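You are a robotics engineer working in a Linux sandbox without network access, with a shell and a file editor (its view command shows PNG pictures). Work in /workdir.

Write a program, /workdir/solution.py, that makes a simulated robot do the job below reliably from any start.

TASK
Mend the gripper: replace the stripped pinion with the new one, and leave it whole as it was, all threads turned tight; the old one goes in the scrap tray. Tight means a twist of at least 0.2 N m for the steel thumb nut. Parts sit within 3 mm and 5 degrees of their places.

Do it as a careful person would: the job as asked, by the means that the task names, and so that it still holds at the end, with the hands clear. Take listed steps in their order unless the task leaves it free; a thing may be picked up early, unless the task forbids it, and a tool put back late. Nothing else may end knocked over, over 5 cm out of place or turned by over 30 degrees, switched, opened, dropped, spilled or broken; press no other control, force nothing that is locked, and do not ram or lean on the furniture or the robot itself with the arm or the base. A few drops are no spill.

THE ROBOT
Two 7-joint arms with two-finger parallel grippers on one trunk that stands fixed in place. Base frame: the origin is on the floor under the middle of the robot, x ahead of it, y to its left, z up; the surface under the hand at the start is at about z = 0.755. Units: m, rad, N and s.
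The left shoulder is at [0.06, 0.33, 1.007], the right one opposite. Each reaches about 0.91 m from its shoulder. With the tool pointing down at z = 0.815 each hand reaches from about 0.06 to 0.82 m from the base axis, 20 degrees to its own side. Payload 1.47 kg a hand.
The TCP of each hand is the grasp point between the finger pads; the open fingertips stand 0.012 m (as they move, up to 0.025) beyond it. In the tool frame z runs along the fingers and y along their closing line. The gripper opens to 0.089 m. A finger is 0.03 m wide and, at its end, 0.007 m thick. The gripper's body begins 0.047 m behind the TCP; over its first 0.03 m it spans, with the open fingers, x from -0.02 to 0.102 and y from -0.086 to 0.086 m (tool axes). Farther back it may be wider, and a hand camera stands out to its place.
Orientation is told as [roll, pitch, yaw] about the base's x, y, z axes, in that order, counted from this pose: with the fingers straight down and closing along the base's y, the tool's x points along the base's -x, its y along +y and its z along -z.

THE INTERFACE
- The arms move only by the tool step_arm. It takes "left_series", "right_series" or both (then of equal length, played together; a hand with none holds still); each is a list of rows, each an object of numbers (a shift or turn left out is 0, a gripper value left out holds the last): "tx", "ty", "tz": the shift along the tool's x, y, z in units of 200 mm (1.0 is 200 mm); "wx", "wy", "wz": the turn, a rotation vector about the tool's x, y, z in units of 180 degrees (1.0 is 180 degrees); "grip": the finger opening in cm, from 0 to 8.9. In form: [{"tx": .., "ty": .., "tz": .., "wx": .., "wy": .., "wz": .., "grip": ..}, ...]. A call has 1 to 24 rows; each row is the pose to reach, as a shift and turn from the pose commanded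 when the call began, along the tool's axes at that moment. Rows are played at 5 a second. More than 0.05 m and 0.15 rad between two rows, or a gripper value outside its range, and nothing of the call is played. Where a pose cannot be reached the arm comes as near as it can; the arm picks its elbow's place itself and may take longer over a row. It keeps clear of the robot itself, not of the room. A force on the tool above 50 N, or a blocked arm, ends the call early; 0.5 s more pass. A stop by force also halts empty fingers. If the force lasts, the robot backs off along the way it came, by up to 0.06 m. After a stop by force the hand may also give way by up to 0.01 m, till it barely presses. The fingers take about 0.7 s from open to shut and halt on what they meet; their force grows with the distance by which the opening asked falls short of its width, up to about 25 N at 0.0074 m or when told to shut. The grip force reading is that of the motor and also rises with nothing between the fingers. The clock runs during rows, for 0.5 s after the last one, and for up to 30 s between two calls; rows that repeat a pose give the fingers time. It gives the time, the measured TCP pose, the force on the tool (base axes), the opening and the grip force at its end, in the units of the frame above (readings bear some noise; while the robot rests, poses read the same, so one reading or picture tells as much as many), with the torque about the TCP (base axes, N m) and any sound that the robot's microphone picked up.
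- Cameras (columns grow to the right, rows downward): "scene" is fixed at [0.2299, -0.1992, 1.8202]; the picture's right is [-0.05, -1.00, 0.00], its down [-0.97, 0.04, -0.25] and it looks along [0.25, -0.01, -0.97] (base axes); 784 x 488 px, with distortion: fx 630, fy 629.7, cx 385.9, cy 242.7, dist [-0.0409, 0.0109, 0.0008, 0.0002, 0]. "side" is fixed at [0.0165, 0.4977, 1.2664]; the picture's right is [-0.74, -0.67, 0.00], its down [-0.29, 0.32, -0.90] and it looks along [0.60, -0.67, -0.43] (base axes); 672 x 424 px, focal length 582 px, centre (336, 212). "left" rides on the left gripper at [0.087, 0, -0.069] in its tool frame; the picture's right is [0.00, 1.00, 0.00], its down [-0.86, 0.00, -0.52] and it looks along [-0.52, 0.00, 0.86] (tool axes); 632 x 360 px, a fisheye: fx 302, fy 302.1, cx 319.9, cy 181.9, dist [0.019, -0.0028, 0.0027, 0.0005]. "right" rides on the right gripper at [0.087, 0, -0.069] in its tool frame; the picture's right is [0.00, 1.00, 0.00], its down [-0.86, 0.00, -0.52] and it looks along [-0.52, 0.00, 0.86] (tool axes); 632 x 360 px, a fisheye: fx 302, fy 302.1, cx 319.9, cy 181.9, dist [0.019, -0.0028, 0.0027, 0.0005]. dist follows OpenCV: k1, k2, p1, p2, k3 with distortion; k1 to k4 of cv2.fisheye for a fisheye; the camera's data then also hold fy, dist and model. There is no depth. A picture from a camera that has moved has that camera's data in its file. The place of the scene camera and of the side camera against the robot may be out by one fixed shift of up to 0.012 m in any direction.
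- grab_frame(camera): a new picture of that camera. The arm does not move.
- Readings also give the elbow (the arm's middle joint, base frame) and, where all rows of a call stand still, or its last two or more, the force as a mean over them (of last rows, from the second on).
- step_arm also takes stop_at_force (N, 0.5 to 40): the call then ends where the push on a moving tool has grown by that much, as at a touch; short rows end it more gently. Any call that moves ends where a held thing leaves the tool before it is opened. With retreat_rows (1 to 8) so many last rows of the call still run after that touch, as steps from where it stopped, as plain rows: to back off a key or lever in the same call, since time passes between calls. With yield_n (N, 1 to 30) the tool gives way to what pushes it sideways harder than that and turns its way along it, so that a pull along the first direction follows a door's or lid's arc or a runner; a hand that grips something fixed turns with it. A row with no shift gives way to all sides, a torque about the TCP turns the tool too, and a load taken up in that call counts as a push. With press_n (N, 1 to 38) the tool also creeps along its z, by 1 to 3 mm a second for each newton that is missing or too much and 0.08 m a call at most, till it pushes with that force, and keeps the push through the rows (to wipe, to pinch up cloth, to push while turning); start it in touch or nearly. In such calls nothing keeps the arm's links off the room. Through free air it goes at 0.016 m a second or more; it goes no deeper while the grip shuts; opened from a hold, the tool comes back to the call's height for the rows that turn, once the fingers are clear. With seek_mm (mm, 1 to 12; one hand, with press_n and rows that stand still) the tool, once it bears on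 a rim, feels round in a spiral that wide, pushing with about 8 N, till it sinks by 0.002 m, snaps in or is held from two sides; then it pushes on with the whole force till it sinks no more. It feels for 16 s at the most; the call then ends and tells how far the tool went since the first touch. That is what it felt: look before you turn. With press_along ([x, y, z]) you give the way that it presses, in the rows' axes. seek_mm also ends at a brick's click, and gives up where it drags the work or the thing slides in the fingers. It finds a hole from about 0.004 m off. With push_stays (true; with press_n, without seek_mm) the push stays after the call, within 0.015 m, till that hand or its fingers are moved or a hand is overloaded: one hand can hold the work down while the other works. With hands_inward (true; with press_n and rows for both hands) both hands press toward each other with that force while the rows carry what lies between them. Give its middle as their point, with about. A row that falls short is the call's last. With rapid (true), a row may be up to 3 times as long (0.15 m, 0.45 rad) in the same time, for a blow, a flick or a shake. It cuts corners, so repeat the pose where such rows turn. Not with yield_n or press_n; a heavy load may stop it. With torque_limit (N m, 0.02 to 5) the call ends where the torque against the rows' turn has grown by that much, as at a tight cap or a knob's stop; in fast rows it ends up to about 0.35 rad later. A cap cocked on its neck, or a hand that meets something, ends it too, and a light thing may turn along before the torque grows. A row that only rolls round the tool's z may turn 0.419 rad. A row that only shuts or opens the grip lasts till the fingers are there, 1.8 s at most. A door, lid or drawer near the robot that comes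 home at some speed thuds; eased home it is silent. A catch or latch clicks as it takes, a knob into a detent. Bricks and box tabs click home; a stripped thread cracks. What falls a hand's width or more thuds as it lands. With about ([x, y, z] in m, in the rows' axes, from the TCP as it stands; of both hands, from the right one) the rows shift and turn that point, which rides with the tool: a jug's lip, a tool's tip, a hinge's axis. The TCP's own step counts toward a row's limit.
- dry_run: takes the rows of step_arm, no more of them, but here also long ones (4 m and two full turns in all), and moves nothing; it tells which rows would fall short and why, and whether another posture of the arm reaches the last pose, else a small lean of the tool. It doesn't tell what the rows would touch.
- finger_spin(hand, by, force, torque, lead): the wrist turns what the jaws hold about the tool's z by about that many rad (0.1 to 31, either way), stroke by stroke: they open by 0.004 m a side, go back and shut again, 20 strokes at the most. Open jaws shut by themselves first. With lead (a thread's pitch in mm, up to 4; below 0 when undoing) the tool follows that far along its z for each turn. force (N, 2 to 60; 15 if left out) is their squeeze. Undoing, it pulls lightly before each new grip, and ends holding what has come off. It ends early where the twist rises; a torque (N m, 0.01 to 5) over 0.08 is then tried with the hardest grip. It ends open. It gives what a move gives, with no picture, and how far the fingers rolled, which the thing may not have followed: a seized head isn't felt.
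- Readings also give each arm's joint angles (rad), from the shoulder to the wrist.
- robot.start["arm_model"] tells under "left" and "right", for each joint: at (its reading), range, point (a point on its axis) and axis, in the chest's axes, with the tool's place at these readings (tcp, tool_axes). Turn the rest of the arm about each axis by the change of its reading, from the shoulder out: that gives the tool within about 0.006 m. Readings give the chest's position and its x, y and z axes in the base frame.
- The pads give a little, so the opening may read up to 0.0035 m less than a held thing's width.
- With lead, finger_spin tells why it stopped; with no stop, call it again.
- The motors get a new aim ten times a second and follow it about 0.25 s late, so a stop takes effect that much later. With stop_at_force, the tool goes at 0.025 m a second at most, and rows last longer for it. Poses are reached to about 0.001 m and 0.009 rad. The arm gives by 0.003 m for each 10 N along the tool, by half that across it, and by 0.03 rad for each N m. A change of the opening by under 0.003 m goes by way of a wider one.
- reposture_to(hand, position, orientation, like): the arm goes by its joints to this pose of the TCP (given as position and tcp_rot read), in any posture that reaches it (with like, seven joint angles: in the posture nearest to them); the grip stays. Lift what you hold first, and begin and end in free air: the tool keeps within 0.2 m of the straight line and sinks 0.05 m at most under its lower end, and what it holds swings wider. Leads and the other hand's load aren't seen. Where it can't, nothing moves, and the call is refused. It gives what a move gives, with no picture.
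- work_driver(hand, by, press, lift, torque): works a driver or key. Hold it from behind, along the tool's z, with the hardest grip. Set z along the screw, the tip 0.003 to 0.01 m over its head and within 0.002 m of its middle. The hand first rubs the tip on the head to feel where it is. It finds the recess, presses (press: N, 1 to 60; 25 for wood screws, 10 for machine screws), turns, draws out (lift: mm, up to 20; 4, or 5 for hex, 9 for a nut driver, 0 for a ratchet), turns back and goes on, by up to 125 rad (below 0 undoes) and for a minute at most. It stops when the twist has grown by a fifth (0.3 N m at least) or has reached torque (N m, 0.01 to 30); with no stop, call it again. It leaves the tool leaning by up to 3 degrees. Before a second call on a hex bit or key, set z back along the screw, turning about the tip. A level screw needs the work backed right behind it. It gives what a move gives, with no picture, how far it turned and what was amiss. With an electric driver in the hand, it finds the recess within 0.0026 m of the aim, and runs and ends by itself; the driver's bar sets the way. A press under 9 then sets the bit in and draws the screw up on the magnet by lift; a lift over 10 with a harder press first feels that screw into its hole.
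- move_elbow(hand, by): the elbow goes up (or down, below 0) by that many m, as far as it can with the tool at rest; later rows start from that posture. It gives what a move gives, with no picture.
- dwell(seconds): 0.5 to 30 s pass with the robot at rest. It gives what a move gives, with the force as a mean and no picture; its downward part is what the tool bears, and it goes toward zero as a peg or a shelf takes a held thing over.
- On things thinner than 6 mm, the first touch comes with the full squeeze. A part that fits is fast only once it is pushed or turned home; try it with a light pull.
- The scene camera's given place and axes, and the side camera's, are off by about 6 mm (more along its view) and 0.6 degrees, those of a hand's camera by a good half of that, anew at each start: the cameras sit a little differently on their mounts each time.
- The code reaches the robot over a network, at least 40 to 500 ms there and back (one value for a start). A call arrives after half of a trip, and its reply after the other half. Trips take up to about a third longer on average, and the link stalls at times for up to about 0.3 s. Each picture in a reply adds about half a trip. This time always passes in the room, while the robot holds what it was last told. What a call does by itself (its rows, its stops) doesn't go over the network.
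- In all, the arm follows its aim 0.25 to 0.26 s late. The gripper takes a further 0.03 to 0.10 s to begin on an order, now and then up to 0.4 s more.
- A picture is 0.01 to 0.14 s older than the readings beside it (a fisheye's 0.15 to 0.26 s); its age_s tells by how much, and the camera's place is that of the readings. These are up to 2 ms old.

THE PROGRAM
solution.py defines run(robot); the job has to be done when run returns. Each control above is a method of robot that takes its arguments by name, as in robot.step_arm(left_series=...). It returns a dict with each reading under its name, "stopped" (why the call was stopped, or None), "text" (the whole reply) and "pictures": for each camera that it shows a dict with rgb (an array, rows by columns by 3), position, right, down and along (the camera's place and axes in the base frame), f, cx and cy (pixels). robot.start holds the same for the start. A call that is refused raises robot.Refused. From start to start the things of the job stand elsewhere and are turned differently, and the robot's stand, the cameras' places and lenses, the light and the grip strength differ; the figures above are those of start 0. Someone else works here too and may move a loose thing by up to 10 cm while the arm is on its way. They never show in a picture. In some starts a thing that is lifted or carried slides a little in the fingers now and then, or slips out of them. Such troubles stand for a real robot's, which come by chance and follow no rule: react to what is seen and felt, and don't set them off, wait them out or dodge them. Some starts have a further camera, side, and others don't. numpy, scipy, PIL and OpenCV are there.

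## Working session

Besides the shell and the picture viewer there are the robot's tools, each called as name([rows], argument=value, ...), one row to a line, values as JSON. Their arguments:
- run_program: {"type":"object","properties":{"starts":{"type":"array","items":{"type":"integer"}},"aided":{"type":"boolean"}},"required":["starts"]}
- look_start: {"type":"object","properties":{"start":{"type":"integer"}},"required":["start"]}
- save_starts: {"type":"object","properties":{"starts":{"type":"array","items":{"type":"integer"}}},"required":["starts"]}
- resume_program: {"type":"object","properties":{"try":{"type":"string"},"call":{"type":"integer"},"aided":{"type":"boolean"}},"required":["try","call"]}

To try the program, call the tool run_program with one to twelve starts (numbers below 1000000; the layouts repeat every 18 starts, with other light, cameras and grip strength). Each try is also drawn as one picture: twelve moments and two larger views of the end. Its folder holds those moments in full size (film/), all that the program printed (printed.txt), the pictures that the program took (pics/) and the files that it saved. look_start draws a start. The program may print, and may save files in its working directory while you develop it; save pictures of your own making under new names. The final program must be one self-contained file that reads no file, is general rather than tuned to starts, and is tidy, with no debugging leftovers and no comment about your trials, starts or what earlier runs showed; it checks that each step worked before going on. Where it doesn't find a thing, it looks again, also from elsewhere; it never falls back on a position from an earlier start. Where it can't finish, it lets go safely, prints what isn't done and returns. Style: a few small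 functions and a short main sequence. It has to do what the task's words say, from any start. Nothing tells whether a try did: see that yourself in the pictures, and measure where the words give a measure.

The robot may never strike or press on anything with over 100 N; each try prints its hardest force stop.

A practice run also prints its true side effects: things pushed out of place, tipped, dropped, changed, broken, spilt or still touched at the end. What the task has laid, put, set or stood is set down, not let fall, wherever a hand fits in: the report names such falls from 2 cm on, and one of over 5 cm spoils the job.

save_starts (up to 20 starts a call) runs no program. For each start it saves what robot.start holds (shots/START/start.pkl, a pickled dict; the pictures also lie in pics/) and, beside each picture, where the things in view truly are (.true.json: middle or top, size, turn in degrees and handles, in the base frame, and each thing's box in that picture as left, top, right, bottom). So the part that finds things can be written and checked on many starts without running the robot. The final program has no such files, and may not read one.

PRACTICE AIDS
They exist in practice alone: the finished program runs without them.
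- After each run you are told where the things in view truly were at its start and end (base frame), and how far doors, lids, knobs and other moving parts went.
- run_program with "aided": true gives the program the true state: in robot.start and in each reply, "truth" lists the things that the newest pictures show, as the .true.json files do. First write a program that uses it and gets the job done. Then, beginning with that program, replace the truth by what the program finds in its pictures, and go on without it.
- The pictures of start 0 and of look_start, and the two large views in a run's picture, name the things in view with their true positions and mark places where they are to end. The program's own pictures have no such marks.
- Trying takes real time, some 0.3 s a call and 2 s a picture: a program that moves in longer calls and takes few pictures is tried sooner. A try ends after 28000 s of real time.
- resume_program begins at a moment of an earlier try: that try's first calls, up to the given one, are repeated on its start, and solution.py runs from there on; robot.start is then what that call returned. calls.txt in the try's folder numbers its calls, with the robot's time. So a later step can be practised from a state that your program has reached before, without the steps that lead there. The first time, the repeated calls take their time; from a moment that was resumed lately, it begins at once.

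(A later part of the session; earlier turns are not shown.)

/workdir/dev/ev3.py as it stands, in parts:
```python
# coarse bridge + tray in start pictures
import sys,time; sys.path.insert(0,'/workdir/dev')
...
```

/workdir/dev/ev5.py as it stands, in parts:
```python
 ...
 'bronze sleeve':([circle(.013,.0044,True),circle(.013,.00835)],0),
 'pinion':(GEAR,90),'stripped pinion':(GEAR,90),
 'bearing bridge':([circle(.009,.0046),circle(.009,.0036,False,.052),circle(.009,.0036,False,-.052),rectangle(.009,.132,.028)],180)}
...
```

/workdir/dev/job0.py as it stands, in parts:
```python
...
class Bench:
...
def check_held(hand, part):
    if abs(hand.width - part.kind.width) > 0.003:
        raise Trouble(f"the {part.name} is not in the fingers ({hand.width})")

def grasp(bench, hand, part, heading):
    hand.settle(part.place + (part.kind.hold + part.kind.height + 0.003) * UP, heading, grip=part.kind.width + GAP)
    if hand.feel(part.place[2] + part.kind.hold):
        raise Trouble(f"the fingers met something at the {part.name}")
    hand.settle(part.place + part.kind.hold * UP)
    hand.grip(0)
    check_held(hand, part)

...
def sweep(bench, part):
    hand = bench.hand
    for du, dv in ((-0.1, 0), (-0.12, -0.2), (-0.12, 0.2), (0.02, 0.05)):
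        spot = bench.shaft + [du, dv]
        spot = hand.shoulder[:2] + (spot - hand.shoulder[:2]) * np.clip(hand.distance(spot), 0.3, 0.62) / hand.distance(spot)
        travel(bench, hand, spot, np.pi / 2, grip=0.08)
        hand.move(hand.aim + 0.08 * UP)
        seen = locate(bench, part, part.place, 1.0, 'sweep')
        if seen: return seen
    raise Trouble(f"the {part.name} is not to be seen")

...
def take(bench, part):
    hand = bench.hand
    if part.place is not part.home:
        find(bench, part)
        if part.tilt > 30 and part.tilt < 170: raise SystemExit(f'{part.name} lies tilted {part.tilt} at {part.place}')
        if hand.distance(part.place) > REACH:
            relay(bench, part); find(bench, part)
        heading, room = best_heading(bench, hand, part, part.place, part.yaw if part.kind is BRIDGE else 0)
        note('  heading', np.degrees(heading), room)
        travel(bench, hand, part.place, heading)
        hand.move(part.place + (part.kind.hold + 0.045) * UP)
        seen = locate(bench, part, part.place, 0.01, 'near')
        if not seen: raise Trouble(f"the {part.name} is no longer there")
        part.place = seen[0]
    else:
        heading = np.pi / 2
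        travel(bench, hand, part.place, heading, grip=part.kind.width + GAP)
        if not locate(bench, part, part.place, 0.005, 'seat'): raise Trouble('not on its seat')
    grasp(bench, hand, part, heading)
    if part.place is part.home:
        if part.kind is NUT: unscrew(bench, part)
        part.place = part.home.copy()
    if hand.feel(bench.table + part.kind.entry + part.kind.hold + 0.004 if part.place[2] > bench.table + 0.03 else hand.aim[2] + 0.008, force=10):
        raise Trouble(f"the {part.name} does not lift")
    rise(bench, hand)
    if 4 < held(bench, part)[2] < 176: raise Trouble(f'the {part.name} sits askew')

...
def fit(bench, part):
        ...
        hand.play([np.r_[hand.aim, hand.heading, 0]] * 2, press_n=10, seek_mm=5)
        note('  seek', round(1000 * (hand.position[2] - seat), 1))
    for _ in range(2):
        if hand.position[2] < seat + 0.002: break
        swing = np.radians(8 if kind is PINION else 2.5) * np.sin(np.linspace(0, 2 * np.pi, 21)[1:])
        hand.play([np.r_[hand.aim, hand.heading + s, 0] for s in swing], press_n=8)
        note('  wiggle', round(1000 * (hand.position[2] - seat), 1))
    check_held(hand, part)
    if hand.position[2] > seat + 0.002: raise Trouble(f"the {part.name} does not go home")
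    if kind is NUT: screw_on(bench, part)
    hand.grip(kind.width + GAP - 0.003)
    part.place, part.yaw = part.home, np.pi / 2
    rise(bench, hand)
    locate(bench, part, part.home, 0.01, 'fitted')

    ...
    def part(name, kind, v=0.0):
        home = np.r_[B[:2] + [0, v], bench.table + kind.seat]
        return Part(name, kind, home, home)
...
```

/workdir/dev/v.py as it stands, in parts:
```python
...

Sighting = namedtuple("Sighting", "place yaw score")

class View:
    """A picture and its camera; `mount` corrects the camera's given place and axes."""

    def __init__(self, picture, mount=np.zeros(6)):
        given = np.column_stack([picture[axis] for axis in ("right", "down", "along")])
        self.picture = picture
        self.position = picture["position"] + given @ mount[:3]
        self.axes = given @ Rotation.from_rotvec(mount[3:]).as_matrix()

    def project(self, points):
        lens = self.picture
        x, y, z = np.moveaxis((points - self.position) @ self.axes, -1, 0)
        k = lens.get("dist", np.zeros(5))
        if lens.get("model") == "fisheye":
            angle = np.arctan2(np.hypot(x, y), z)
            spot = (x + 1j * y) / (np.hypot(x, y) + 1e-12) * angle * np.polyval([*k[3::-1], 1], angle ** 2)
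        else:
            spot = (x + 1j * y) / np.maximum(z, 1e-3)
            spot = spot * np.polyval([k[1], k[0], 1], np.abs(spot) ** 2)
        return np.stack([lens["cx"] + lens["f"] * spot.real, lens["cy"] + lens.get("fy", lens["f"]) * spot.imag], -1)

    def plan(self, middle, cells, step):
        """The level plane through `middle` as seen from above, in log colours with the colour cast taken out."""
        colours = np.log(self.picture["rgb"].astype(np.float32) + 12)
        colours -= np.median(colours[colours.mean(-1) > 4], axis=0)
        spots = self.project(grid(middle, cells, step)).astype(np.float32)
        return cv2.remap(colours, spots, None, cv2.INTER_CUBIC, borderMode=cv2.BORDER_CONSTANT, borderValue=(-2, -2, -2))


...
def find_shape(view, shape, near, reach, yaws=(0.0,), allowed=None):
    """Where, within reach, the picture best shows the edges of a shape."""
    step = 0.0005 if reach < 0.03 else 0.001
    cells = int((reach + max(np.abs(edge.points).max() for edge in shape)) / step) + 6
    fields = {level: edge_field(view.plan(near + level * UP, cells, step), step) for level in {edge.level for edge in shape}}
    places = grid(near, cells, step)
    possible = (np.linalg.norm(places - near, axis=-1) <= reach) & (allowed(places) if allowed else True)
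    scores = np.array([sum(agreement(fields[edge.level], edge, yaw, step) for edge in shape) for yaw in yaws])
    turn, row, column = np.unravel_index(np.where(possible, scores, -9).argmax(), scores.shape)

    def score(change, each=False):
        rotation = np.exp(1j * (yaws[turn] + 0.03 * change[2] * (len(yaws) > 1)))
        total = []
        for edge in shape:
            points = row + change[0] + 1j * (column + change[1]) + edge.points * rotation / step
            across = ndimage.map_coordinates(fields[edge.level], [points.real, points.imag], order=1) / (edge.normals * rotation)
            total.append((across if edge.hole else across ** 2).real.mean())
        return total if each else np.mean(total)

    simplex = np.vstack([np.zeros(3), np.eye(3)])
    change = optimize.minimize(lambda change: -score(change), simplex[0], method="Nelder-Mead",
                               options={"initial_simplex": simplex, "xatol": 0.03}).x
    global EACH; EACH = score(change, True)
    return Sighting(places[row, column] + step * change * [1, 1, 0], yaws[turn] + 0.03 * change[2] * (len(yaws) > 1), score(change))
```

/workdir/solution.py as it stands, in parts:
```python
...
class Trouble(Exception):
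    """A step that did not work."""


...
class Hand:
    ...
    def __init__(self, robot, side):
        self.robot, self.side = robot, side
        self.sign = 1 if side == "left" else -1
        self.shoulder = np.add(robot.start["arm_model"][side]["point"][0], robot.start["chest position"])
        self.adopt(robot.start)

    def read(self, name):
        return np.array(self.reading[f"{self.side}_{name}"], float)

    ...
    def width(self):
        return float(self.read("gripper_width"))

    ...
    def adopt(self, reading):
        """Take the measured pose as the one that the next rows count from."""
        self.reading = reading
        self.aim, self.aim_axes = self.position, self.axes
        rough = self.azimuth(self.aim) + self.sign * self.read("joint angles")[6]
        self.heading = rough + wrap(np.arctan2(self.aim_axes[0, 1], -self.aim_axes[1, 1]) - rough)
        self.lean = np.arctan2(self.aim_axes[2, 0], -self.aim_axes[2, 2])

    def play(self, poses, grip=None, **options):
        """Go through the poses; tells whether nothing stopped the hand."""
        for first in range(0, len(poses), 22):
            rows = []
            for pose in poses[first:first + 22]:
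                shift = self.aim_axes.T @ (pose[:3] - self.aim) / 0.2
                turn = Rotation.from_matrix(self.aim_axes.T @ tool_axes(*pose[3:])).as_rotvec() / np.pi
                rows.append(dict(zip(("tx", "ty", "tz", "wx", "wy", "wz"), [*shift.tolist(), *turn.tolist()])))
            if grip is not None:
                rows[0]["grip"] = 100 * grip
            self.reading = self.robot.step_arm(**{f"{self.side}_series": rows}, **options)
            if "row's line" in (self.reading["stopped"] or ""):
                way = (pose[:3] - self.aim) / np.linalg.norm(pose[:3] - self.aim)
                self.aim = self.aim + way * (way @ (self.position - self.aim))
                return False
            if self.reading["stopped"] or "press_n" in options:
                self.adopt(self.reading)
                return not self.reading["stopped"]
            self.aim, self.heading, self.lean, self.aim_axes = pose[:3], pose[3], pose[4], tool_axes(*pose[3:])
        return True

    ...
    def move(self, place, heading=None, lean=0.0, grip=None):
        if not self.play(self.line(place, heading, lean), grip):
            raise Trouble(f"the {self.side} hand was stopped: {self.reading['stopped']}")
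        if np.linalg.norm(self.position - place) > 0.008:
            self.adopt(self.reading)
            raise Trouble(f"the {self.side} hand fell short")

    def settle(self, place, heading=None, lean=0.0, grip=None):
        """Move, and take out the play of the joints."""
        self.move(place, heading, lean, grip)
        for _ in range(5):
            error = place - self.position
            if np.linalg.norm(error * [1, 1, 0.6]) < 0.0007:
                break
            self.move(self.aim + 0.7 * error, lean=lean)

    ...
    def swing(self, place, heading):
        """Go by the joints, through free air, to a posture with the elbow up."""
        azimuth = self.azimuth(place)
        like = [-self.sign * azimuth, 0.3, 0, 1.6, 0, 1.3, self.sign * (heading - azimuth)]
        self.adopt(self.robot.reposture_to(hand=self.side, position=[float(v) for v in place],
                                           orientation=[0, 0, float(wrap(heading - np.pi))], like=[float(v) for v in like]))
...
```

```bash
cd /workdir && cat > dev/prog.py <<'E'
"""Mends the gripper on the bench: takes it apart, scraps the stripped pinion, and builds it up with the new one.

Lengths are in metres, angles in radians. A part's place is the middle of its underside.
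A hand's heading is the direction from its fingers to its camera.
"""
from collections import namedtuple
from dataclasses import dataclass

import cv2
import numpy as np
from scipy import ndimage, optimize
from scipy.spatial import KDTree
from scipy.spatial.transform import Rotation

UP = np.array([0.0, 0.0, 1.0])
LEFT = np.pi / 2


class Trouble(Exception):
    """A step that did not work."""


def wrap(angle, period=2 * np.pi):
    return (angle + period / 2) % period - period / 2


def apart(first, second):
    """The distance between places, seen from above."""
    return np.linalg.norm(first[..., :2] - second[..., :2], axis=-1)


def grid(middle, cells, step):
    x, y = np.mgrid[-cells:cells + 1, -cells:cells + 1] * step
    return middle + np.dstack([x, y, 0 * x])


# The parts

Edge = namedtuple("Edge", "level points normals dark_inside")


def circle(level, radius, middle=0.0, dark_inside=False):
    normals = np.exp(2j * np.pi * np.arange(48) / 48)
    return Edge(level, middle + radius * normals, normals, dark_inside)


def polygon(level, corners, dark_inside=False):
    sides, count = np.roll(corners, -1) - corners, 2 + 64 // len(corners)
    points = corners[:, None] + np.outer(sides, np.arange(0.5, count) / count)
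    return Edge(level, points.ravel(), np.repeat(-1j * sides / np.abs(sides), count), dark_inside)


def rectangle(level, length, width, dark_inside=False):
    return polygon(level, (length * np.array([1, -1, -1, 1]) + 1j * width * np.array([1, 1, -1, -1])) / 2, dark_inside)


def teeth(level, count, root, tip):
    return polygon(level, np.outer(np.exp(2j * np.pi * np.arange(count) / count), [np.conj(root), tip, root]).ravel())


@dataclass(eq=False)
class Kind:
    size: tuple      # length, width and height
    grip: float      # width between the fingers
    hold: float      # height of the TCP over the underside
    seat: float      # height over the table when it is fitted
    entry: float     # height over the table of the tip of its shaft or stud
    symmetry: float  # the turn after which it looks the same; 0 if it is round
    clear: float     # the score of a clear sighting
    edges: list      # what is seen from above; the first two also show between the fingers


STUD, PITCH, THREAD = 0.052, 0.001, 0.006
NUT = Kind((0.026, 0.026, 0.014), 0.0258, 0.028, 0.107, 0.120, 0, 0.75,
           [circle(0.014, 0.0033, dark_inside=True), circle(0.014, 0.0129)])
BRIDGE = Kind((0.132, 0.028, 0.009), 0.0278, 0.0268, 0.098, 0.120, np.pi, 0.6,
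              [circle(0.009, 0.0046), rectangle(0.009, 0.132, 0.028),
               circle(0.009, 0.0036, STUD), circle(0.009, 0.0036, -STUD)])
SLEEVE = Kind((0.0165, 0.0165, 0.013), 0.0165, 0.0272, 0.084, 0.107, 0, 0.75,
              [circle(0.013, 0.0044, dark_inside=True), circle(0.013, 0.00835)])
PINION = Kind((0.036, 0.036, 0.024), 0.0195, 0.038, 0.060, 0.107, np.pi / 2, 0.55,
              [rectangle(0.024, 0.0086, 0.0086, dark_inside=True), circle(0.024, 0.0088),
               teeth(0.010, 16, 0.0135 + 0.0022j, 0.018)])
TRAY, TRAY_FLOOR = (0.13, 0.11, 0.028), 0.004
# The gripper's housing, studs, jaws, flange and base plate: how far behind the shaft, and the size.
BODY = [(0, (0.136, 0.094, 0.072)), (0, (0.124, 0.028, 0.122)), (-0.079, (0.084, 0.077, 0.075)),
        (0.056, (0.074, 0.031, 0.078)), (0.017, (0.174, 0.128, 0.008))]


@dataclass(eq=False)
class Part:
    name: str
    kind: Kind
    home: np.ndarray
    place: np.ndarray
    yaw: float
    where: str = "seat"         # "seat", "table" or "hand"
    offset: np.ndarray = None   # its place in the tool's axes while it is held
    turn: float = 0.0           # its yaw against the hand's heading while it is held


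# Seeing

Sighting = namedtuple("Sighting", "place yaw score")


def best(sightings):
    return max(sightings, key=lambda seen: seen.score)


class View:
    """A picture and its camera; `mount` corrects the camera's given place and axes."""

    def __init__(self, picture, mount=(0.0,) * 6):
        given = np.column_stack([picture[axis] for axis in ("right", "down", "along")])
        self.picture = picture
        self.position = picture["position"] + given @ mount[:3]
        self.axes = given @ Rotation.from_rotvec(mount[3:]).as_matrix()

    def project(self, points):
        lens = self.picture
        x, y, z = np.moveaxis((points - self.position) @ self.axes, -1, 0)
        k = lens.get("dist", np.zeros(5))
        if lens.get("model") == "fisheye":
            angle = np.arctan2(np.hypot(x, y), z)
            spot = (x + 1j * y) / (np.hypot(x, y) + 1e-12) * angle * np.polyval([*k[3::-1], 1], angle ** 2)
        else:
            spot = (x + 1j * y) / np.maximum(z, 1e-3)
            spot = spot * np.polyval([k[1], k[0], 1], np.abs(spot) ** 2)
        return np.stack([lens["cx"] + lens["f"] * spot.real, lens["cy"] + lens.get("fy", lens["f"]) * spot.imag], -1)

    def plan(self, middle, cells, step):
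        """The level plane through `middle` as seen from above, in log colours without the colour cast."""
        colours = np.log(self.picture["rgb"].astype(np.float32) + 12)
        colours -= np.median(colours[colours.mean(-1) >= colours.mean()], axis=0)
        spots = self.project(grid(middle, cells, step)).astype(np.float32)
        return cv2.remap(colours, spots, None, cv2.INTER_CUBIC, borderValue=(-2, -2, -2))


def blue(plan):
    return np.clip((plan[..., 2] - plan[..., 0] - 0.1) / 0.2, 0, 1)


def orange(plan):
    return np.clip((plan[..., 0] - plan[..., 2] - 0.8) / 0.3, 0, 1)


def correlate(image, kernel):
    return cv2.filter2D(image.astype(np.float32), -1, kernel.astype(np.float32), borderType=cv2.BORDER_CONSTANT)


def outside(offsets, yaw, size):
    """How far offsets from the middle of a rectangle lie outside it."""
    turned = offsets @ [1, 1j, 0] * np.exp(-1j * yaw)
    return np.maximum(np.abs(turned.real) - size[0] / 2, np.abs(turned.imag) - size[1] / 2)


def find_patch(view, colour, size, near, reach, step=0.003):
    """The rectangle that is best filled with a colour, with none of it in a band around."""
    cells, top = int((reach + size[0]) / step), near + size[2] * UP
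    filled, places = colour(view.plan(top, cells, step)), grid(near, cells, step)

    def at_yaw(yaw):
        distance = outside(grid(0, int(0.9 * size[0] / step), step), yaw, size)
        inner, band = distance < 0, (distance > 0.004) & (distance < 0.016)
        scores = correlate(filled, inner / inner.sum() - band / band.sum()) * (apart(places, near) < reach)
        return Sighting(places[scores > scores.max() - 0.003].mean(0), yaw, scores.max())

    return best(map(at_yaw, np.radians(np.arange(0, 180, 5))))


def slope_field(plan, step):
    """Slopes of the red light as complex numbers, scaled so that faint and strong edges count alike."""
    along_x, along_y = np.gradient(ndimage.gaussian_filter(plan[..., 0], 0.0004 / step), 1000 * step)
    slope = along_x + 1j * along_y
    return slope / np.sqrt(ndimage.gaussian_filter(np.abs(slope) ** 2, 0.001 / step) + 0.03 ** 2)


def agreement(field, edge, yaw, step):
    """For each cell, how well the slopes around it follow an edge."""
    points, normals = np.exp(1j * yaw) * edge.points / step, np.exp(1j * yaw) * edge.normals
    if not edge.dark_inside:
        field, normals = field ** 2, normals ** 2
    half = int(np.abs(points).max()) + 2
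    cells = np.arange(-half, half + 1)[:, None]
    kernel = np.maximum(1 - np.abs(cells - points.real), 0) * normals @ np.maximum(1 - np.abs(cells - points.imag), 0).T
    return (correlate(field.real, kernel.real) + correlate(field.imag, kernel.imag)) / len(points)


def find_edges(view, edges, near, reach, yaws=(0.0,), allowed=None):
    """Where, within reach and at about one of the yaws, the picture best shows these edges."""
    step = 0.0005 if reach < 0.03 else 0.001
    cells = int((reach + max(np.abs(edge.points).max() for edge in edges)) / step) + 6
    fields = {level: slope_field(view.plan(near + level * UP, cells, step), step) for level in {e.level for e in edges}}
    places = grid(near, cells, step)
    possible = (apart(places, near) <= reach) & (allowed(places) if allowed else True)
    scores = np.array([sum(agreement(fields[edge.level], edge, yaw, step) for edge in edges) for yaw in yaws])
    index, row, column = np.unravel_index(np.where(possible, scores, -9).argmax(), scores.shape)
    units = np.array([1, 1, 0.03 if len(yaws) > 1 else 0])

    def misfit(change):
        x, y, yaw = [row, column, yaws[index]] + units * change
        total = 0
        for edge in edges:
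            points, normals = x + 1j * y + np.exp(1j * yaw) * edge.points / step, np.exp(1j * yaw) * edge.normals
            across = ndimage.map_coordinates(fields[edge.level], [points.real, points.imag], order=1) / normals
            total -= (across if edge.dark_inside else across ** 2).real.mean()
        return total / len(edges)

    options = {"initial_simplex": np.eye(4, 3, -1), "xatol": 0.03}
    fit = optimize.minimize(misfit, np.zeros(3), method="Nelder-Mead", options=options)
    return Sighting(places[row, column] + step * fit.x * [1, 1, 0], yaws[index] + units[2] * fit.x[2], -fit.fun)


def find_height(view, edges, foot, heights, yaws):
    """Find edges that are known to lie straight above or below `foot`."""
    seen = best(find_edges(view, edges, foot + height * UP, 0.002, yaws) for height in heights)
    ray = seen.place + edges[0].level * UP - view.position
    return seen._replace(place=seen.place + ray * ((foot - seen.place)[:2] @ ray[:2]) / (ray[:2] @ ray[:2]))


MAP_CELLS, MAP_STEP = 110, 0.004


def grow(mask, by):
    return ndimage.distance_transform_edt(~mask) * MAP_STEP <= by


def bare_table(view, middle):
    """The cells of the map that show wide, plain and grey ground coming close to its middle."""
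    plan = view.plan(middle, MAP_CELLS, MAP_STEP)
    slope = np.linalg.norm([ndimage.gaussian_gradient_magnitude(plan[..., k], 0.8) for k in range(3)], axis=0)
    marked = (slope > 0.043) | (plan.mean(-1) < -1) | (np.ptp(plan, axis=-1) > 0.4)
    areas, _ = ndimage.label(~grow(marked, 0.018))
    close = np.unique(areas[apart(grid(middle, MAP_CELLS, MAP_STEP), middle) < 0.19])
    return grow(np.isin(areas, [k for k in close if k and np.sum(areas == k) * MAP_STEP ** 2 > 0.005]), 0.022)


# Moving

WRIST_RANGE, REACH = np.radians(158), 0.672


def tool_axes(heading):
    """The axes of a tool that points down."""
    return Rotation.from_euler("ZX", [heading, np.pi]).as_matrix()


class Hand:
    """One arm, with its fingers pointing down."""

    def __init__(self, robot, side):
        self.robot, self.side, self.sign = robot, side, 1 if side == "left" else -1
        self.shoulder = np.add(robot.start["arm_model"][side]["point"][0], robot.start["chest position"])
        self.mount = np.zeros(6)
        self.adopt(robot.start)

    def read(self, name):
        return np.array(self.reading[f"{self.side}_{name}"], float)

    @property
    def position(self):
        return self.read("position")

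    @property
    def axes(self):
        return Rotation.from_euler("xyz", self.read("tcp_rot")).as_matrix() @ tool_axes(np.pi)

    def azimuth(self, place):
        return np.arctan2(place[1] - self.shoulder[1], place[0] - self.shoulder[0])

    def within_reach(self, place, reach=REACH):
        """The nearest place that is neither too far from the shoulder nor too close to it."""
        distance = apart(place, self.shoulder)
        return place + (place - self.shoulder) * [1, 1, 0] * (np.clip(distance, 0.26, reach) / distance - 1)

    def view(self):
        return View(self.robot.grab_frame(camera=self.side)["pictures"][self.side], self.mount)

    def adopt(self, reading):
        """Take the measured pose as the one that the next rows count from."""
        self.reading = reading
        self.aim, self.aim_axes = self.position, self.axes
        rough = self.azimuth(self.aim) + self.sign * self.read("joint angles")[6]
        self.heading = rough + wrap(np.arctan2(self.aim_axes[0, 1], -self.aim_axes[1, 1]) - rough)

    def step(self, rows, **options):
        self.reading = self.robot.step_arm(**{f"{self.side}_series": rows}, **options)
        return self.reading["stopped"] or ""

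    def play(self, poses, grip=None, **options):
        """Go through poses (x, y, z, heading); tells whether nothing stopped the hand."""
        for first in range(0, len(poses), 22):
            rows = []
            for pose in poses[first:first + 22]:
                shift = self.aim_axes.T @ (pose[:3] - self.aim) / 0.2
                turn = Rotation.from_matrix(self.aim_axes.T @ tool_axes(pose[3])).as_rotvec() / np.pi
                rows.append(dict(zip(("tx", "ty", "tz", "wx", "wy", "wz"), [*shift.tolist(), *turn.tolist()])))
            if grip is not None:
                rows[0]["grip"] = 100 * grip
            stopped = self.step(rows, **options)
            if "row's line" in stopped:
                self.aim = self.aim + (self.position - self.aim) * UP
            elif stopped or "press_n" in options:
                self.adopt(self.reading)
            else:
                self.aim, self.heading, self.aim_axes = pose[:3], pose[3], tool_axes(pose[3])
            if stopped:
                return False
        return True

    def line(self, place, heading=None, stride=0.04):
        start, end = np.r_[self.aim, self.heading], np.r_[place, self.heading if heading is None else heading]
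        count = 1 + int(max(np.linalg.norm(place - self.aim) / stride, abs(end[3] - start[3]) / 0.13))
        return [*np.linspace(start, end, count + 1)[1:], end]

    def move(self, place, heading=None, grip=None):
        if not self.play(self.line(place, heading), grip):
            raise Trouble(f"the {self.side} hand was {self.reading['stopped']}")
        if np.linalg.norm(self.position - place) > 0.015:
            self.adopt(self.reading)
            raise Trouble(f"the {self.side} hand fell short")

    def settle(self, place, heading=None):
        """Move, and take out the play of the joints."""
        self.move(place, heading)
        for _ in range(6):
            error = place - self.position
            if np.linalg.norm(error * [1, 1, 0.6]) < 0.0007:
                break
            self.move(self.aim + 0.7 * error)

    def feel(self, height, force, stride=0.004):
        """Go straight up or down to a height; tells whether something stopped the hand on the way."""
        return not self.play(self.line(self.aim + (height - self.position[2]) * UP, stride=stride), stop_at_force=force)

    def grip(self, opening):
        self.step([{"grip": 100 * opening}])

    def roll(self, angle, grip, pitch=0.0, stride=0.39, **options):
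        """Set the grip, then turn the heading, following a thread; tells whether nothing stopped the hand."""
        rise, shares = pitch * angle / (2 * np.pi), np.linspace(0, 1, 2 + int(abs(angle) / stride))[1:]
        rows = [{"wz": float(-angle * share / np.pi), "tz": float(-rise * share / 0.2)} for share in shares]
        if self.step([{"grip": 100 * grip}, *rows], **options):
            self.adopt(self.reading)
            return False
        self.aim, self.heading = self.aim + rise * UP, self.heading + angle
        self.aim_axes = self.aim_axes @ Rotation.from_euler("z", -angle).as_matrix()
        return True

    def swing(self, place, heading):
        """Go by the joints, through free air, to a posture with the elbow up."""
        azimuth = self.azimuth(place)
        like = np.array([-self.sign * azimuth, 0.3, 0, 1.6, 0, 1.3, self.sign * (heading - azimuth)])
        self.adopt(self.robot.reposture_to(hand=self.side, position=place.tolist(), like=like.tolist(),
                                           orientation=[0, 0, float(wrap(heading - np.pi))]))

    def park(self):
        self.swing(self.shoulder + [0.24, self.sign * 0.22, 0.143], self.sign * 1.5)


# The work place

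TRAVEL, OVERVIEW = 0.178, 0.285  # heights of the TCP over the table
GAP = 0.013                      # by how much the open fingers are wider than a part


def block(place, yaw, size):
    """Points that fill a box."""
    along, across, up = np.meshgrid(*(np.linspace(0, side, 2 + int(side / 0.004)) for side in size))
    level = (along - size[0] / 2 + 1j * (across - size[1] / 2)).ravel() * np.exp(1j * yaw)
    return place + np.column_stack([level.real, level.imag, up.ravel()])


def hand_points(opening):
    """Points on the fingers, and under the palm and the camera, in the tool's axes."""
    fingers = [(x, side * (opening / 2 + y), z) for x in (-0.015, 0, 0.015) for side in (-1, 1)
               for y, z in ((0, 0.0246), (0.008, 0.0246), (0.014, 0), (0.028, -0.02))]
    palm, camera = block(-0.047 * UP, 0, (0.07, 0.14, 0)), block(np.array([0.07, 0, -0.047]), 0, (0.07, 0.05, 0))
    return np.vstack([fingers, palm, camera])


class Bench:
    """The hands, and what is known of the things on the table."""

    def __init__(self, robot):
        self.robot = robot
        self.hands = [Hand(robot, "left"), Hand(robot, "right")]  # the one nearer to the gripper comes first
        self.hand = None                                          # the one that is over the table
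        self.origin = np.array([0.45, 0.0, 0.755])                # the point of the table under the shaft
        self.yaw = LEFT                                           # the way of the bridge
        self.tray = self.bare = self.headroom = None
        self.parts = []

    def at(self, behind, left, up=0.0):
        level = (left - 1j * behind) * np.exp(1j * self.yaw)
        return self.origin + [level.real, level.imag, up]

    def over(self, place, up):
        return np.r_[place[:2], self.origin[2] + up]

    def in_tray(self, places):
        return outside(places - self.tray.place, self.tray.yaw, TRAY) < -0.003

    def obstacles(self, but=None):
        """The points of the gripper, the tray's walls and the loose parts."""
        tray = block(self.tray.place, self.tray.yaw, TRAY)
        body = [block(self.at(behind, 0), self.yaw, size) for behind, size in BODY]
        loose = [block(p.place, p.yaw, p.kind.size) for p in self.parts if p.where == "table" and p is not but]
        return KDTree(np.vstack([tray[~self.in_tray(tray)], *body, *loose]))

    def from_tall(self, places):
        """How far places are from the ground that tall things stand on; below 0 on it."""
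        cells = np.moveaxis((places - self.origin)[..., :2], -1, 0) / MAP_STEP + MAP_CELLS
        return ndimage.map_coordinates(self.headroom, cells, order=1, mode="nearest")

    def clearance(self, obstacles, part, place, heading):
        """The room that the open hand has around a part."""
        points = place + part.kind.hold * UP + hand_points(part.kind.grip + GAP) @ tool_axes(heading).T
        return min(obstacles.query(points)[0].min(), self.from_tall(points).min() + 0.02)

    def best_heading(self, part):
        """The heading that gives the hand the most room at a loose part."""
        turns = np.arange(-24, 25)
        headings = part.yaw + np.pi * turns if part.kind is BRIDGE else np.radians(15) * turns
        headings = headings[np.abs(headings - self.hand.azimuth(part.place)) < WRIST_RANGE]
        obstacles = self.obstacles(but=part)
        return max(headings, key=lambda heading: min(self.clearance(obstacles, part, part.place, heading), 0.025)
                   - 0.002 * abs(heading - LEFT))

    def free_spot(self, part, hands):
        """A bare spot near the gripper, away from other things and the table's front, in easy reach of the hands."""
        spots, obstacles = grid(self.origin, MAP_CELLS, MAP_STEP), self.obstacles(but=part)
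        room = ndimage.distance_transform_edt(self.bare) * MAP_STEP
        room = np.minimum(room, obstacles.query(spots, distance_upper_bound=0.07)[0])
        length, width = part.kind.size[:2]
        room = ndimage.minimum_filter1d(room, 1 + int((length - width) / MAP_STEP), axis=1) - width / 2
        cost = apart(spots, self.origin) - 8 * np.minimum(room, 0.045)
        cost += 4 * np.maximum(self.origin[0] - 0.12 - spots[..., 0], 0)
        for hand in hands:
            cost += 3 * np.maximum(np.abs(apart(spots, hand.shoulder) - 0.46) - 0.13, 0)
        for spot in spots[room > 0.02][np.argsort(cost[room > 0.02])][::3]:
            if all(apart(spot, hand.within_reach(spot)) < 0.001 for hand in hands) and \
                    self.clearance(obstacles, part, spot, LEFT) > 0.02:
                return spot
        raise Trouble(f"there is no free spot for the {part.name}")


def rise(bench):
    if bench.hand.aim[2] < bench.origin[2] + TRAVEL - 0.002:
        bench.hand.move(bench.over(bench.hand.aim, TRAVEL))


def travel(bench, place, heading, grip=None, height=TRAVEL):
    """Go up, then across to above a place, or as near to it as the arm and the wrist allow."""
    hand = bench.hand
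    goal = hand.within_reach(bench.over(place, height), REACH if height <= TRAVEL else 0.64)
    rise(bench)
    hand.move(goal, min(heading, hand.azimuth(goal) + WRIST_RANGE), grip)


def use(bench, hand):
    """Park the hand that is over the table, and bring another one there."""
    if hand is not bench.hand:
        if bench.hand:
            travel(bench, bench.at(-0.14, 0), LEFT, height=OVERVIEW)
            bench.hand.park()
        bench.hand = hand
        hand.swing(hand.within_reach(bench.at(-0.14, 0, OVERVIEW), 0.64), LEFT)


# Getting to know the work place

BRIDGE_MIDDLE = (0.085, *BRIDGE.size[1:])  # what shows of it between the nuts
# Where to look from: how far behind the shaft, how far to its left, the height and the heading in degrees.
OVERVIEWS = [(-0.12, -0.2, OVERVIEW, 90), (-0.14, 0, OVERVIEW, 100), (-0.04, 0.26, OVERVIEW, 90),
             (-0.06, 0.12, 0.25, 180), (0, 0, 0.245, 20)]
CLOSE_VIEWS = [(-0.02, 0, TRAVEL, 20), (0, -0.01, TRAVEL, 75), (0, 0, TRAVEL, 180)]


def views_from(bench, lookouts):
    for behind, left, height, heading in lookouts:
        travel(bench, bench.at(behind, left), np.radians(heading), 0.088, height)
        yield bench.hand.view()


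def first_views(bench):
    """The pictures of the start, then new ones with the arms out of the way."""
    pictures = bench.robot.start["pictures"]
    yield from (View(pictures[camera]) for camera in ("scene", "left", "right") if camera in pictures)
    for hand in bench.hands:
        hand.park()
    bench.hand = None
    yield from (View(bench.robot.grab_frame(camera=camera)["pictures"][camera]) for camera in pictures)


def find_gripper(bench):
    """Bring the nearer hand to the blue bridge, and make sure of it by the two nuts."""
    middle = bench.origin + BRIDGE.seat * UP
    for view in first_views(bench):
        seen = find_patch(view, blue, BRIDGE_MIDDLE, middle, 0.45)
        if seen.score < 0.6:
            continue
        bench.origin, bench.yaw = bench.over(seen.place, 0), LEFT
        bench.hands.sort(key=lambda hand: apart(hand.shoulder, seen.place))
        if not bench.hand:
            bench.hands[1].park()
        use(bench, bench.hands[0])
        view, = views_from(bench, OVERVIEWS[1:2])
        seen = find_patch(view, blue, BRIDGE_MIDDLE, seen.place, 0.06)
        bench.origin, bench.yaw = bench.over(seen.place, 0), seen.yaw
        left, right = (find_edges(view, NUT.edges, bench.at(0, side, NUT.seat), 0.02) for side in (STUD, -STUD))
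        if min(left.score, right.score) > 0.5 and abs(apart(left.place, right.place) - 2 * STUD) < 0.008:
            bench.origin = bench.over((left.place + right.place) / 2, 0)
            bench.yaw = np.arctan2(*(left.place - right.place)[1::-1])
            return
    raise Trouble("the gripper is not to be seen")


def measure_table(bench):
    """Feel the height of the bridge with shut fingers."""
    hand, touching = bench.hand, BRIDGE.seat + BRIDGE.size[2] + 0.0244
    travel(bench, bench.at(0, 0.012), bench.yaw, grip=0)
    hand.grip(0)
    if not hand.feel(bench.origin[2] + touching - 0.02, force=2, stride=0.002):
        raise Trouble("the bridge is not where it was seen")
    bench.origin[2] = hand.position[2] - touching
    rise(bench)


def calibrate(bench, pictures):
    """Fit the camera's mount and the gripper's pose to the nuts in pictures taken from all sides."""
    def adopt(values):
        bench.hand.mount, bench.origin[:2], bench.yaw = values[:6], values[6:8], values[8]

    def residuals(values):
        adopt(values)
        errors = [View(picture, values[:6]).project(bench.at(0, side, NUT.seat) + top) - spot for picture, side, spot in marks]
        return np.r_[2 * np.ravel(errors), values[:3] / 0.003, values[3:6] / 0.006]

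    top = NUT.size[2] * UP
    for reach in (0.016, 0.008, 0.004):
        marks = []
        for picture in pictures:
            view = View(picture, bench.hand.mount)
            for side in (STUD, -STUD):
                seen = find_edges(view, NUT.edges, bench.at(0, side, NUT.seat), reach)
                if seen.score > NUT.clear:
                    marks.append((picture, side, view.project(seen.place + top)))
        start = np.r_[bench.hand.mount, bench.origin[:2], bench.yaw]
        adopt(optimize.least_squares(residuals, start, loss="soft_l1", x_scale=0.003).x)
    if len(marks) < 6:
        raise Trouble("the nuts are not seen well enough to measure the gripper")


def find_tray(bench, views, near, reach, least):
    seen = best(find_patch(view, orange, TRAY, near, reach, 0.004) for view in views)
    if seen.score > least:
        bench.tray = seen
    return seen.score > least


def map_table(bench, views):
    """Map the bare table; any wide thing on it that is not known counts as tall."""
    bench.bare = np.any([bare_table(view, bench.origin) for view in views], axis=0)
    spots = grid(bench.origin, MAP_CELLS, MAP_STEP)
    known = bench.in_tray(spots) | np.isfinite(bench.obstacles().query(spots, distance_upper_bound=0.01)[0])
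    behind_the_front = np.maximum.accumulate(bench.bare, axis=0)
    tall = grow(~grow(bench.bare | known | ~behind_the_front, 0.045), 0.045)
    bench.headroom = (ndimage.distance_transform_edt(~tall) - ndimage.distance_transform_edt(tall)) * MAP_STEP


def survey(bench):
    """Find the gripper, the tray, the free table and the new pinion."""
    find_gripper(bench)
    pictures = [view.picture for view in views_from(bench, OVERVIEWS + CLOSE_VIEWS)]
    measure_table(bench)
    calibrate(bench, pictures)
    views = [View(picture, bench.hand.mount) for picture in pictures]
    if not find_tray(bench, views, bench.origin, 0.4, 0.6) and \
            not find_tray(bench, views_from(bench, OVERVIEWS), bench.origin, 0.4, 0.4):
        raise Trouble("the scrap tray is not to be seen")
    map_table(bench, views)
    for name, kind, side in (("left nut", NUT, STUD), ("right nut", NUT, -STUD), ("bridge", BRIDGE, 0),
                             ("sleeve", SLEEVE, 0), ("stripped pinion", PINION, 0), ("new pinion", PINION, 0)):
        bench.parts.append(Part(name, kind, bench.at(0, side, kind.seat), bench.at(0, side), bench.yaw))
    bench.parts[-1].where = "table"
    if not search(bench, bench.parts[-1], views) and not search(bench, bench.parts[-1], views_from(bench, OVERVIEWS)):
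        raise Trouble("the new pinion is not to be seen")


# Finding a part

def likely_yaws(part):
    if part.kind is PINION:
        return np.radians(np.arange(0, 90, 7.5))
    return part.yaw + np.radians(np.arange(-6, 7, 2)) if part.kind is BRIDGE else [0.0]


def look(bench, part, view, near, reach):
    """Look for a loose part, where nothing else is known to be."""
    obstacles, kind = bench.obstacles(but=part), part.kind
    yaws = likely_yaws(part)
    if kind is BRIDGE:
        patch = find_patch(view, blue, kind.size, near, reach)
        if patch.score < 0.4:
            return patch._replace(score=0)
        near, reach, yaws = patch.place, 0.012, yaws + wrap(patch.yaw - part.yaw, np.pi)

    def allowed(places):
        taken = np.isfinite(obstacles.query(bench.origin * UP + places * [1, 1, 0] + 0.013 * UP, distance_upper_bound=0.004)[0])
        return ~taken & (bench.from_tall(places) > -0.01)

    return find_edges(view, kind.edges, near, reach, yaws, allowed)


def accept(bench, part, seen):
    """Take a sighting of a loose part for true if it is clear."""
    if seen.score > part.kind.clear:
        part.place, part.yaw = bench.over(seen.place, TRAY_FLOOR * bench.in_tray(seen.place)), seen.yaw
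    return seen.score > part.kind.clear


def search(bench, part, views):
    return accept(bench, part, best(look(bench, part, view, bench.origin, 0.4) for view in views))


def find_loose(bench, part):
    """Bring the hand over a loose part, which may have moved since it was last seen."""
    for _ in range(4):
        expected = part.place
        travel(bench, expected, bench.best_heading(part), part.kind.grip + GAP)
        if not accept(bench, part, look(bench, part, bench.hand.view(), expected, 0.14)) and \
                not search(bench, part, views_from(bench, OVERVIEWS)):
            break
        if apart(part.place, expected) < 0.01:
            return
    raise Trouble(f"the {part.name} is not to be seen")


def find_seated(bench, part):
    """Look for a part on its shaft or stud; tells whether it is there."""
    kind = part.kind
    travel(bench, part.home, bench.yaw, kind.grip + GAP)
    part.yaw = bench.yaw
    heights = np.arange(0, kind.entry - kind.seat + 0.002, 0.003)
    seen = find_height(bench.hand.view(), kind.edges, part.home, heights, likely_yaws(part))
    if seen.score > 0.8 * kind.clear:
        height = seen.place[2] - part.home[2]
        part.place, part.yaw = part.home + height * (height > 0.0025) * UP, seen.yaw
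    return seen.score > 0.8 * kind.clear


# Handling a part

def holds(hand, part):
    return abs(hand.read("gripper_width") - part.kind.grip) < 0.0022


def check_held(hand, part):
    if not holds(hand, part):
        raise Trouble(f"the {part.name} is not in the fingers")


def reach_for(bench, part, heading):
    """Put the open fingers round a part."""
    hand, goal = bench.hand, part.place + part.kind.hold * UP
    hand.settle(goal + (part.kind.size[2] + 0.003) * UP, heading)
    if hand.feel(goal[2], force=5):
        raise Trouble(f"the fingers met something at the {part.name}")
    hand.settle(goal)


def close_on(hand, part):
    hand.grip(part.kind.grip - 0.004)
    check_held(hand, part)
    part.offset, part.turn = hand.axes.T @ (part.place - hand.position), part.yaw - hand.heading


def lift(bench, part):
    free = bench.origin[2] + part.kind.entry + 0.004 if part.where == "seat" else part.place[2] + 0.008
    if bench.hand.feel(free + part.kind.hold, force=9):
        raise Trouble(f"the {part.name} did not come up with the hand")
    part.where = "hand"
    rise(bench)
    check_held(bench.hand, part)


def hand_over(bench, part):
    """Let the other hand bring a part within reach of both."""
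    spot = bench.free_spot(part, bench.hands)
    if apart(part.place, bench.hands[1].within_reach(part.place)) > 0.001:
        raise Trouble(f"the {part.name} is out of reach")
    use(bench, bench.hands[1])
    heading = bench.best_heading(part)
    travel(bench, part.place, heading, part.kind.grip + GAP)
    reach_for(bench, part, heading)
    close_on(bench.hand, part)
    lift(bench, part)
    set_down(bench, part, spot)
    use(bench, bench.hands[0])


def approach_loose(bench, part):
    """Find a loose part and look at it closely; gives the heading to take it with."""
    find_loose(bench, part)
    if apart(part.place, bench.hand.within_reach(part.place)) > 0.001:
        hand_over(bench, part)
        find_loose(bench, part)
    heading = bench.best_heading(part)
    travel(bench, part.place, heading)
    bench.hand.move(part.place + (part.kind.hold + 0.045) * UP)
    if not accept(bench, part, look(bench, part, bench.hand.view(), part.place, 0.01)):
        raise Trouble(f"the {part.name} is no longer there")
    return heading


def take(bench, part):
    """Take a part from its seat, or else from wherever it lies, and see how it sits in the fingers."""
    use(bench, bench.hands[0])
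    hand = bench.hand
    if part.where == "seat" and not find_seated(bench, part):
        part.where, part.place = "table", bench.over(part.place, 0)
    reach_for(bench, part, bench.yaw if part.where == "seat" else approach_loose(bench, part))
    if part.where == "seat" and part.kind is NUT:
        unscrew(bench, part)
    close_on(hand, part)
    seen = find_edges(hand.view(), part.kind.edges[:2], part.place, 0.005, [part.yaw])
    if seen.score > 0.5:
        part.offset = hand.axes.T @ (seen.place - hand.position)
    lift(bench, part)


def set_down(bench, part, spot):
    hand, level = bench.hand, spot[2] + part.kind.hold
    travel(bench, spot, LEFT)
    hand.move(np.r_[spot[:2], level + 0.025])
    touched = hand.feel(level - 0.008, force=3, stride=0.003)
    check_held(hand, part)
    bench.bare &= apart(grid(bench.origin, MAP_CELLS, MAP_STEP), spot) > 0.01
    if not touched or hand.position[2] > level + 0.008:
        raise Trouble(f"the {part.name} did not come to stand")
    hand.grip(part.kind.grip + GAP)
    part.where, part.place, part.yaw = "table", spot, LEFT
    rise(bench)


def lay_aside(bench, part):
    set_down(bench, part, bench.free_spot(part, [bench.hand]))


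def scrap(bench, part):
    hand = bench.hand
    for _ in range(3):
        expected = bench.tray.place
        travel(bench, expected, LEFT)
        if not find_tray(bench, [hand.view()], expected, 0.14, 0.2) and \
                not find_tray(bench, views_from(bench, OVERVIEWS), bench.origin, 0.4, 0.4):
            raise Trouble("the scrap tray is not to be seen")
        if apart(bench.tray.place, expected) < 0.01:
            break
    spot = hand.within_reach(bench.tray.place)
    if apart(spot, bench.tray.place) > 0.035:
        raise Trouble("the scrap tray is out of reach")
    set_down(bench, part, spot + TRAY_FLOOR * UP)
    view = hand.view()
    if not (find_tray(bench, [view], spot, 0.14, 0.4) and accept(bench, part, look(bench, part, view, part.place, 0.02))
            and bench.in_tray(part.place)):
        raise Trouble(f"the {part.name} is not seen in the tray")


def turn_nut(bench, nut, angle, **options):
    """Turn a nut stroke by stroke, undoing above 0, and end open; tells whether the twist stopped it."""
    hand, turned = bench.hand, 0.0
    low, high = np.radians(18), min(np.radians(198), hand.azimuth(nut.home) + WRIST_RANGE)
    start, end = (low, high) if angle > 0 else (high, low)
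    while turned < abs(angle):
        turned += abs(end - hand.heading)
        stopped = not hand.roll(end - hand.heading, 0, PITCH, **options)
        check_held(hand, nut)
        hand.roll(start - hand.heading, NUT.grip + 0.008)
        if stopped:
            return True
    return False


def unscrew(bench, nut):
    free = nut.home + THREAD * UP
    turn_nut(bench, nut, 2 * np.pi * (min(THREAD, max(free[2] - nut.place[2], 0) + PITCH) / PITCH + 0.3))
    nut.place = free
    bench.hand.settle(free + NUT.hold * UP)


def screw_tight(bench, nut):
    """Run a nut down, then turn it slowly past the twist that counts as tight."""
    hand = bench.hand
    if not turn_nut(bench, nut, -2 * np.pi * (THREAD / PITCH + 3), torque_limit=0.15):
        raise Trouble(f"the {nut.name} does not come down")
    for _ in range(3):
        hand.settle(nut.home + NUT.hold * UP)
        tight = not hand.roll(-0.9, 0, stride=0.04, torque_limit=0.24)
        check_held(hand, nut)
        if tight:
            hand.roll(-0.4, 0, stride=0.04)
            return
        hand.roll(0.9, NUT.grip + 0.008)
    print(f"The {nut.name} is down, but the fingers slip on it before it is surely tight.")


def press_home(hand, part, level):
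    """Lower a part onto its shaft or stud, feeling for the hole and wiggling it where it sticks."""
    kind = part.kind
    hand.feel(level - 0.004, force=6)
    for _ in range(4):
        short = hand.position[2] - level
        if short < 0.002 or not holds(hand, part):
            break
        if short > kind.entry - kind.seat - (THREAD if kind is NUT else 0) - 0.006:
            hand.play([np.r_[hand.aim, hand.heading]] * 2, press_n=10, seek_mm=5)
        else:
            sway = np.radians(8 if kind is PINION else 2.5) * np.sin(np.linspace(0, 2 * np.pi, 21)[1:])
            hand.play([np.r_[hand.aim, hand.heading + turn] for turn in sway], press_n=8)
    check_held(hand, part)
    if hand.position[2] > level + 0.002:
        raise Trouble(f"the {part.name} does not go home")


def fit(bench, part):
    hand, kind = bench.hand, part.kind
    heading = bench.yaw - wrap(part.turn, kind.symmetry) if kind.symmetry else bench.yaw
    if heading > hand.azimuth(part.home) + WRIST_RANGE - 0.15:
        heading -= kind.symmetry
    travel(bench, part.home, heading)
    seen = find_height(hand.view(), kind.edges[:2], hand.position + hand.axes @ part.offset,
                       (0, -0.003, -0.006), [hand.heading + part.turn])
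    if seen.score < 0.6:
        raise Trouble(f"the {part.name} sits askew in the fingers")
    offset = hand.axes.T @ (seen.place - hand.position)
    hand.settle(bench.over(part.home, kind.entry + 0.004) - tool_axes(hand.heading) @ offset)
    hand.grip(0)
    press_home(hand, part, part.home[2] + offset[2] + (THREAD if kind is NUT else 0))
    part.where = "seat"
    if kind is NUT:
        screw_tight(bench, part)
    hand.grip(kind.grip + GAP - 0.003)
    if not find_seated(bench, part) or part.place[2] > part.home[2]:
        raise Trouble(f"the {part.name} is not seen on its seat")


def let_go(bench, part):
    """Free the hand after a trouble: lay aside what it still carries, or note where that was lost."""
    hand = bench.hand
    hand.adopt(bench.robot.dwell(seconds=1))
    if part.where == "hand":
        if holds(hand, part) and not hand.feel(bench.origin[2] + TRAVEL, force=15):
            return lay_aside(bench, part)
        part.where, part.place = "seat", bench.over(hand.position, 0)
    hand.grip(part.kind.grip + GAP)
    rise(bench)


def transfer(bench, part, put):
    """Take a part and put it somewhere, starting afresh after a trouble."""
    for attempt in range(7):
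        try:
            if attempt:
                let_go(bench, part)
            take(bench, part)
            return put(bench, part)
        except (Trouble, bench.robot.Refused) as trouble:
            print(f"Starting afresh, as {trouble}.")
    let_go(bench, part)
    raise Trouble(f"the {part.name} could not be moved")


def run(robot):
    bench, steps = Bench(robot), None
    try:
        survey(bench)
        left, right, bridge, sleeve, old, new = bench.parts
        steps = [(part, lay_aside) for part in (left, right, bridge, sleeve)] + [(old, scrap)]
        steps += [(part, fit) for part in (new, sleeve, bridge, right, left)]
        while steps:
            transfer(bench, *steps[0])
            steps.pop(0)
        travel(bench, bench.at(-0.1, 0), LEFT, height=OVERVIEW)
        print("The gripper is mended.")
    except (Trouble, robot.Refused) as trouble:
        undone = "everything" if steps is None else ", ".join(f"{put.__name__} the {part.name}" for part, put in steps)
        print(f"Stopped, as {trouble}. Not done: {undone or 'drawing the hand back'}.")
E
wc -l dev/prog.py
```

```text
890 dev/prog.py
```

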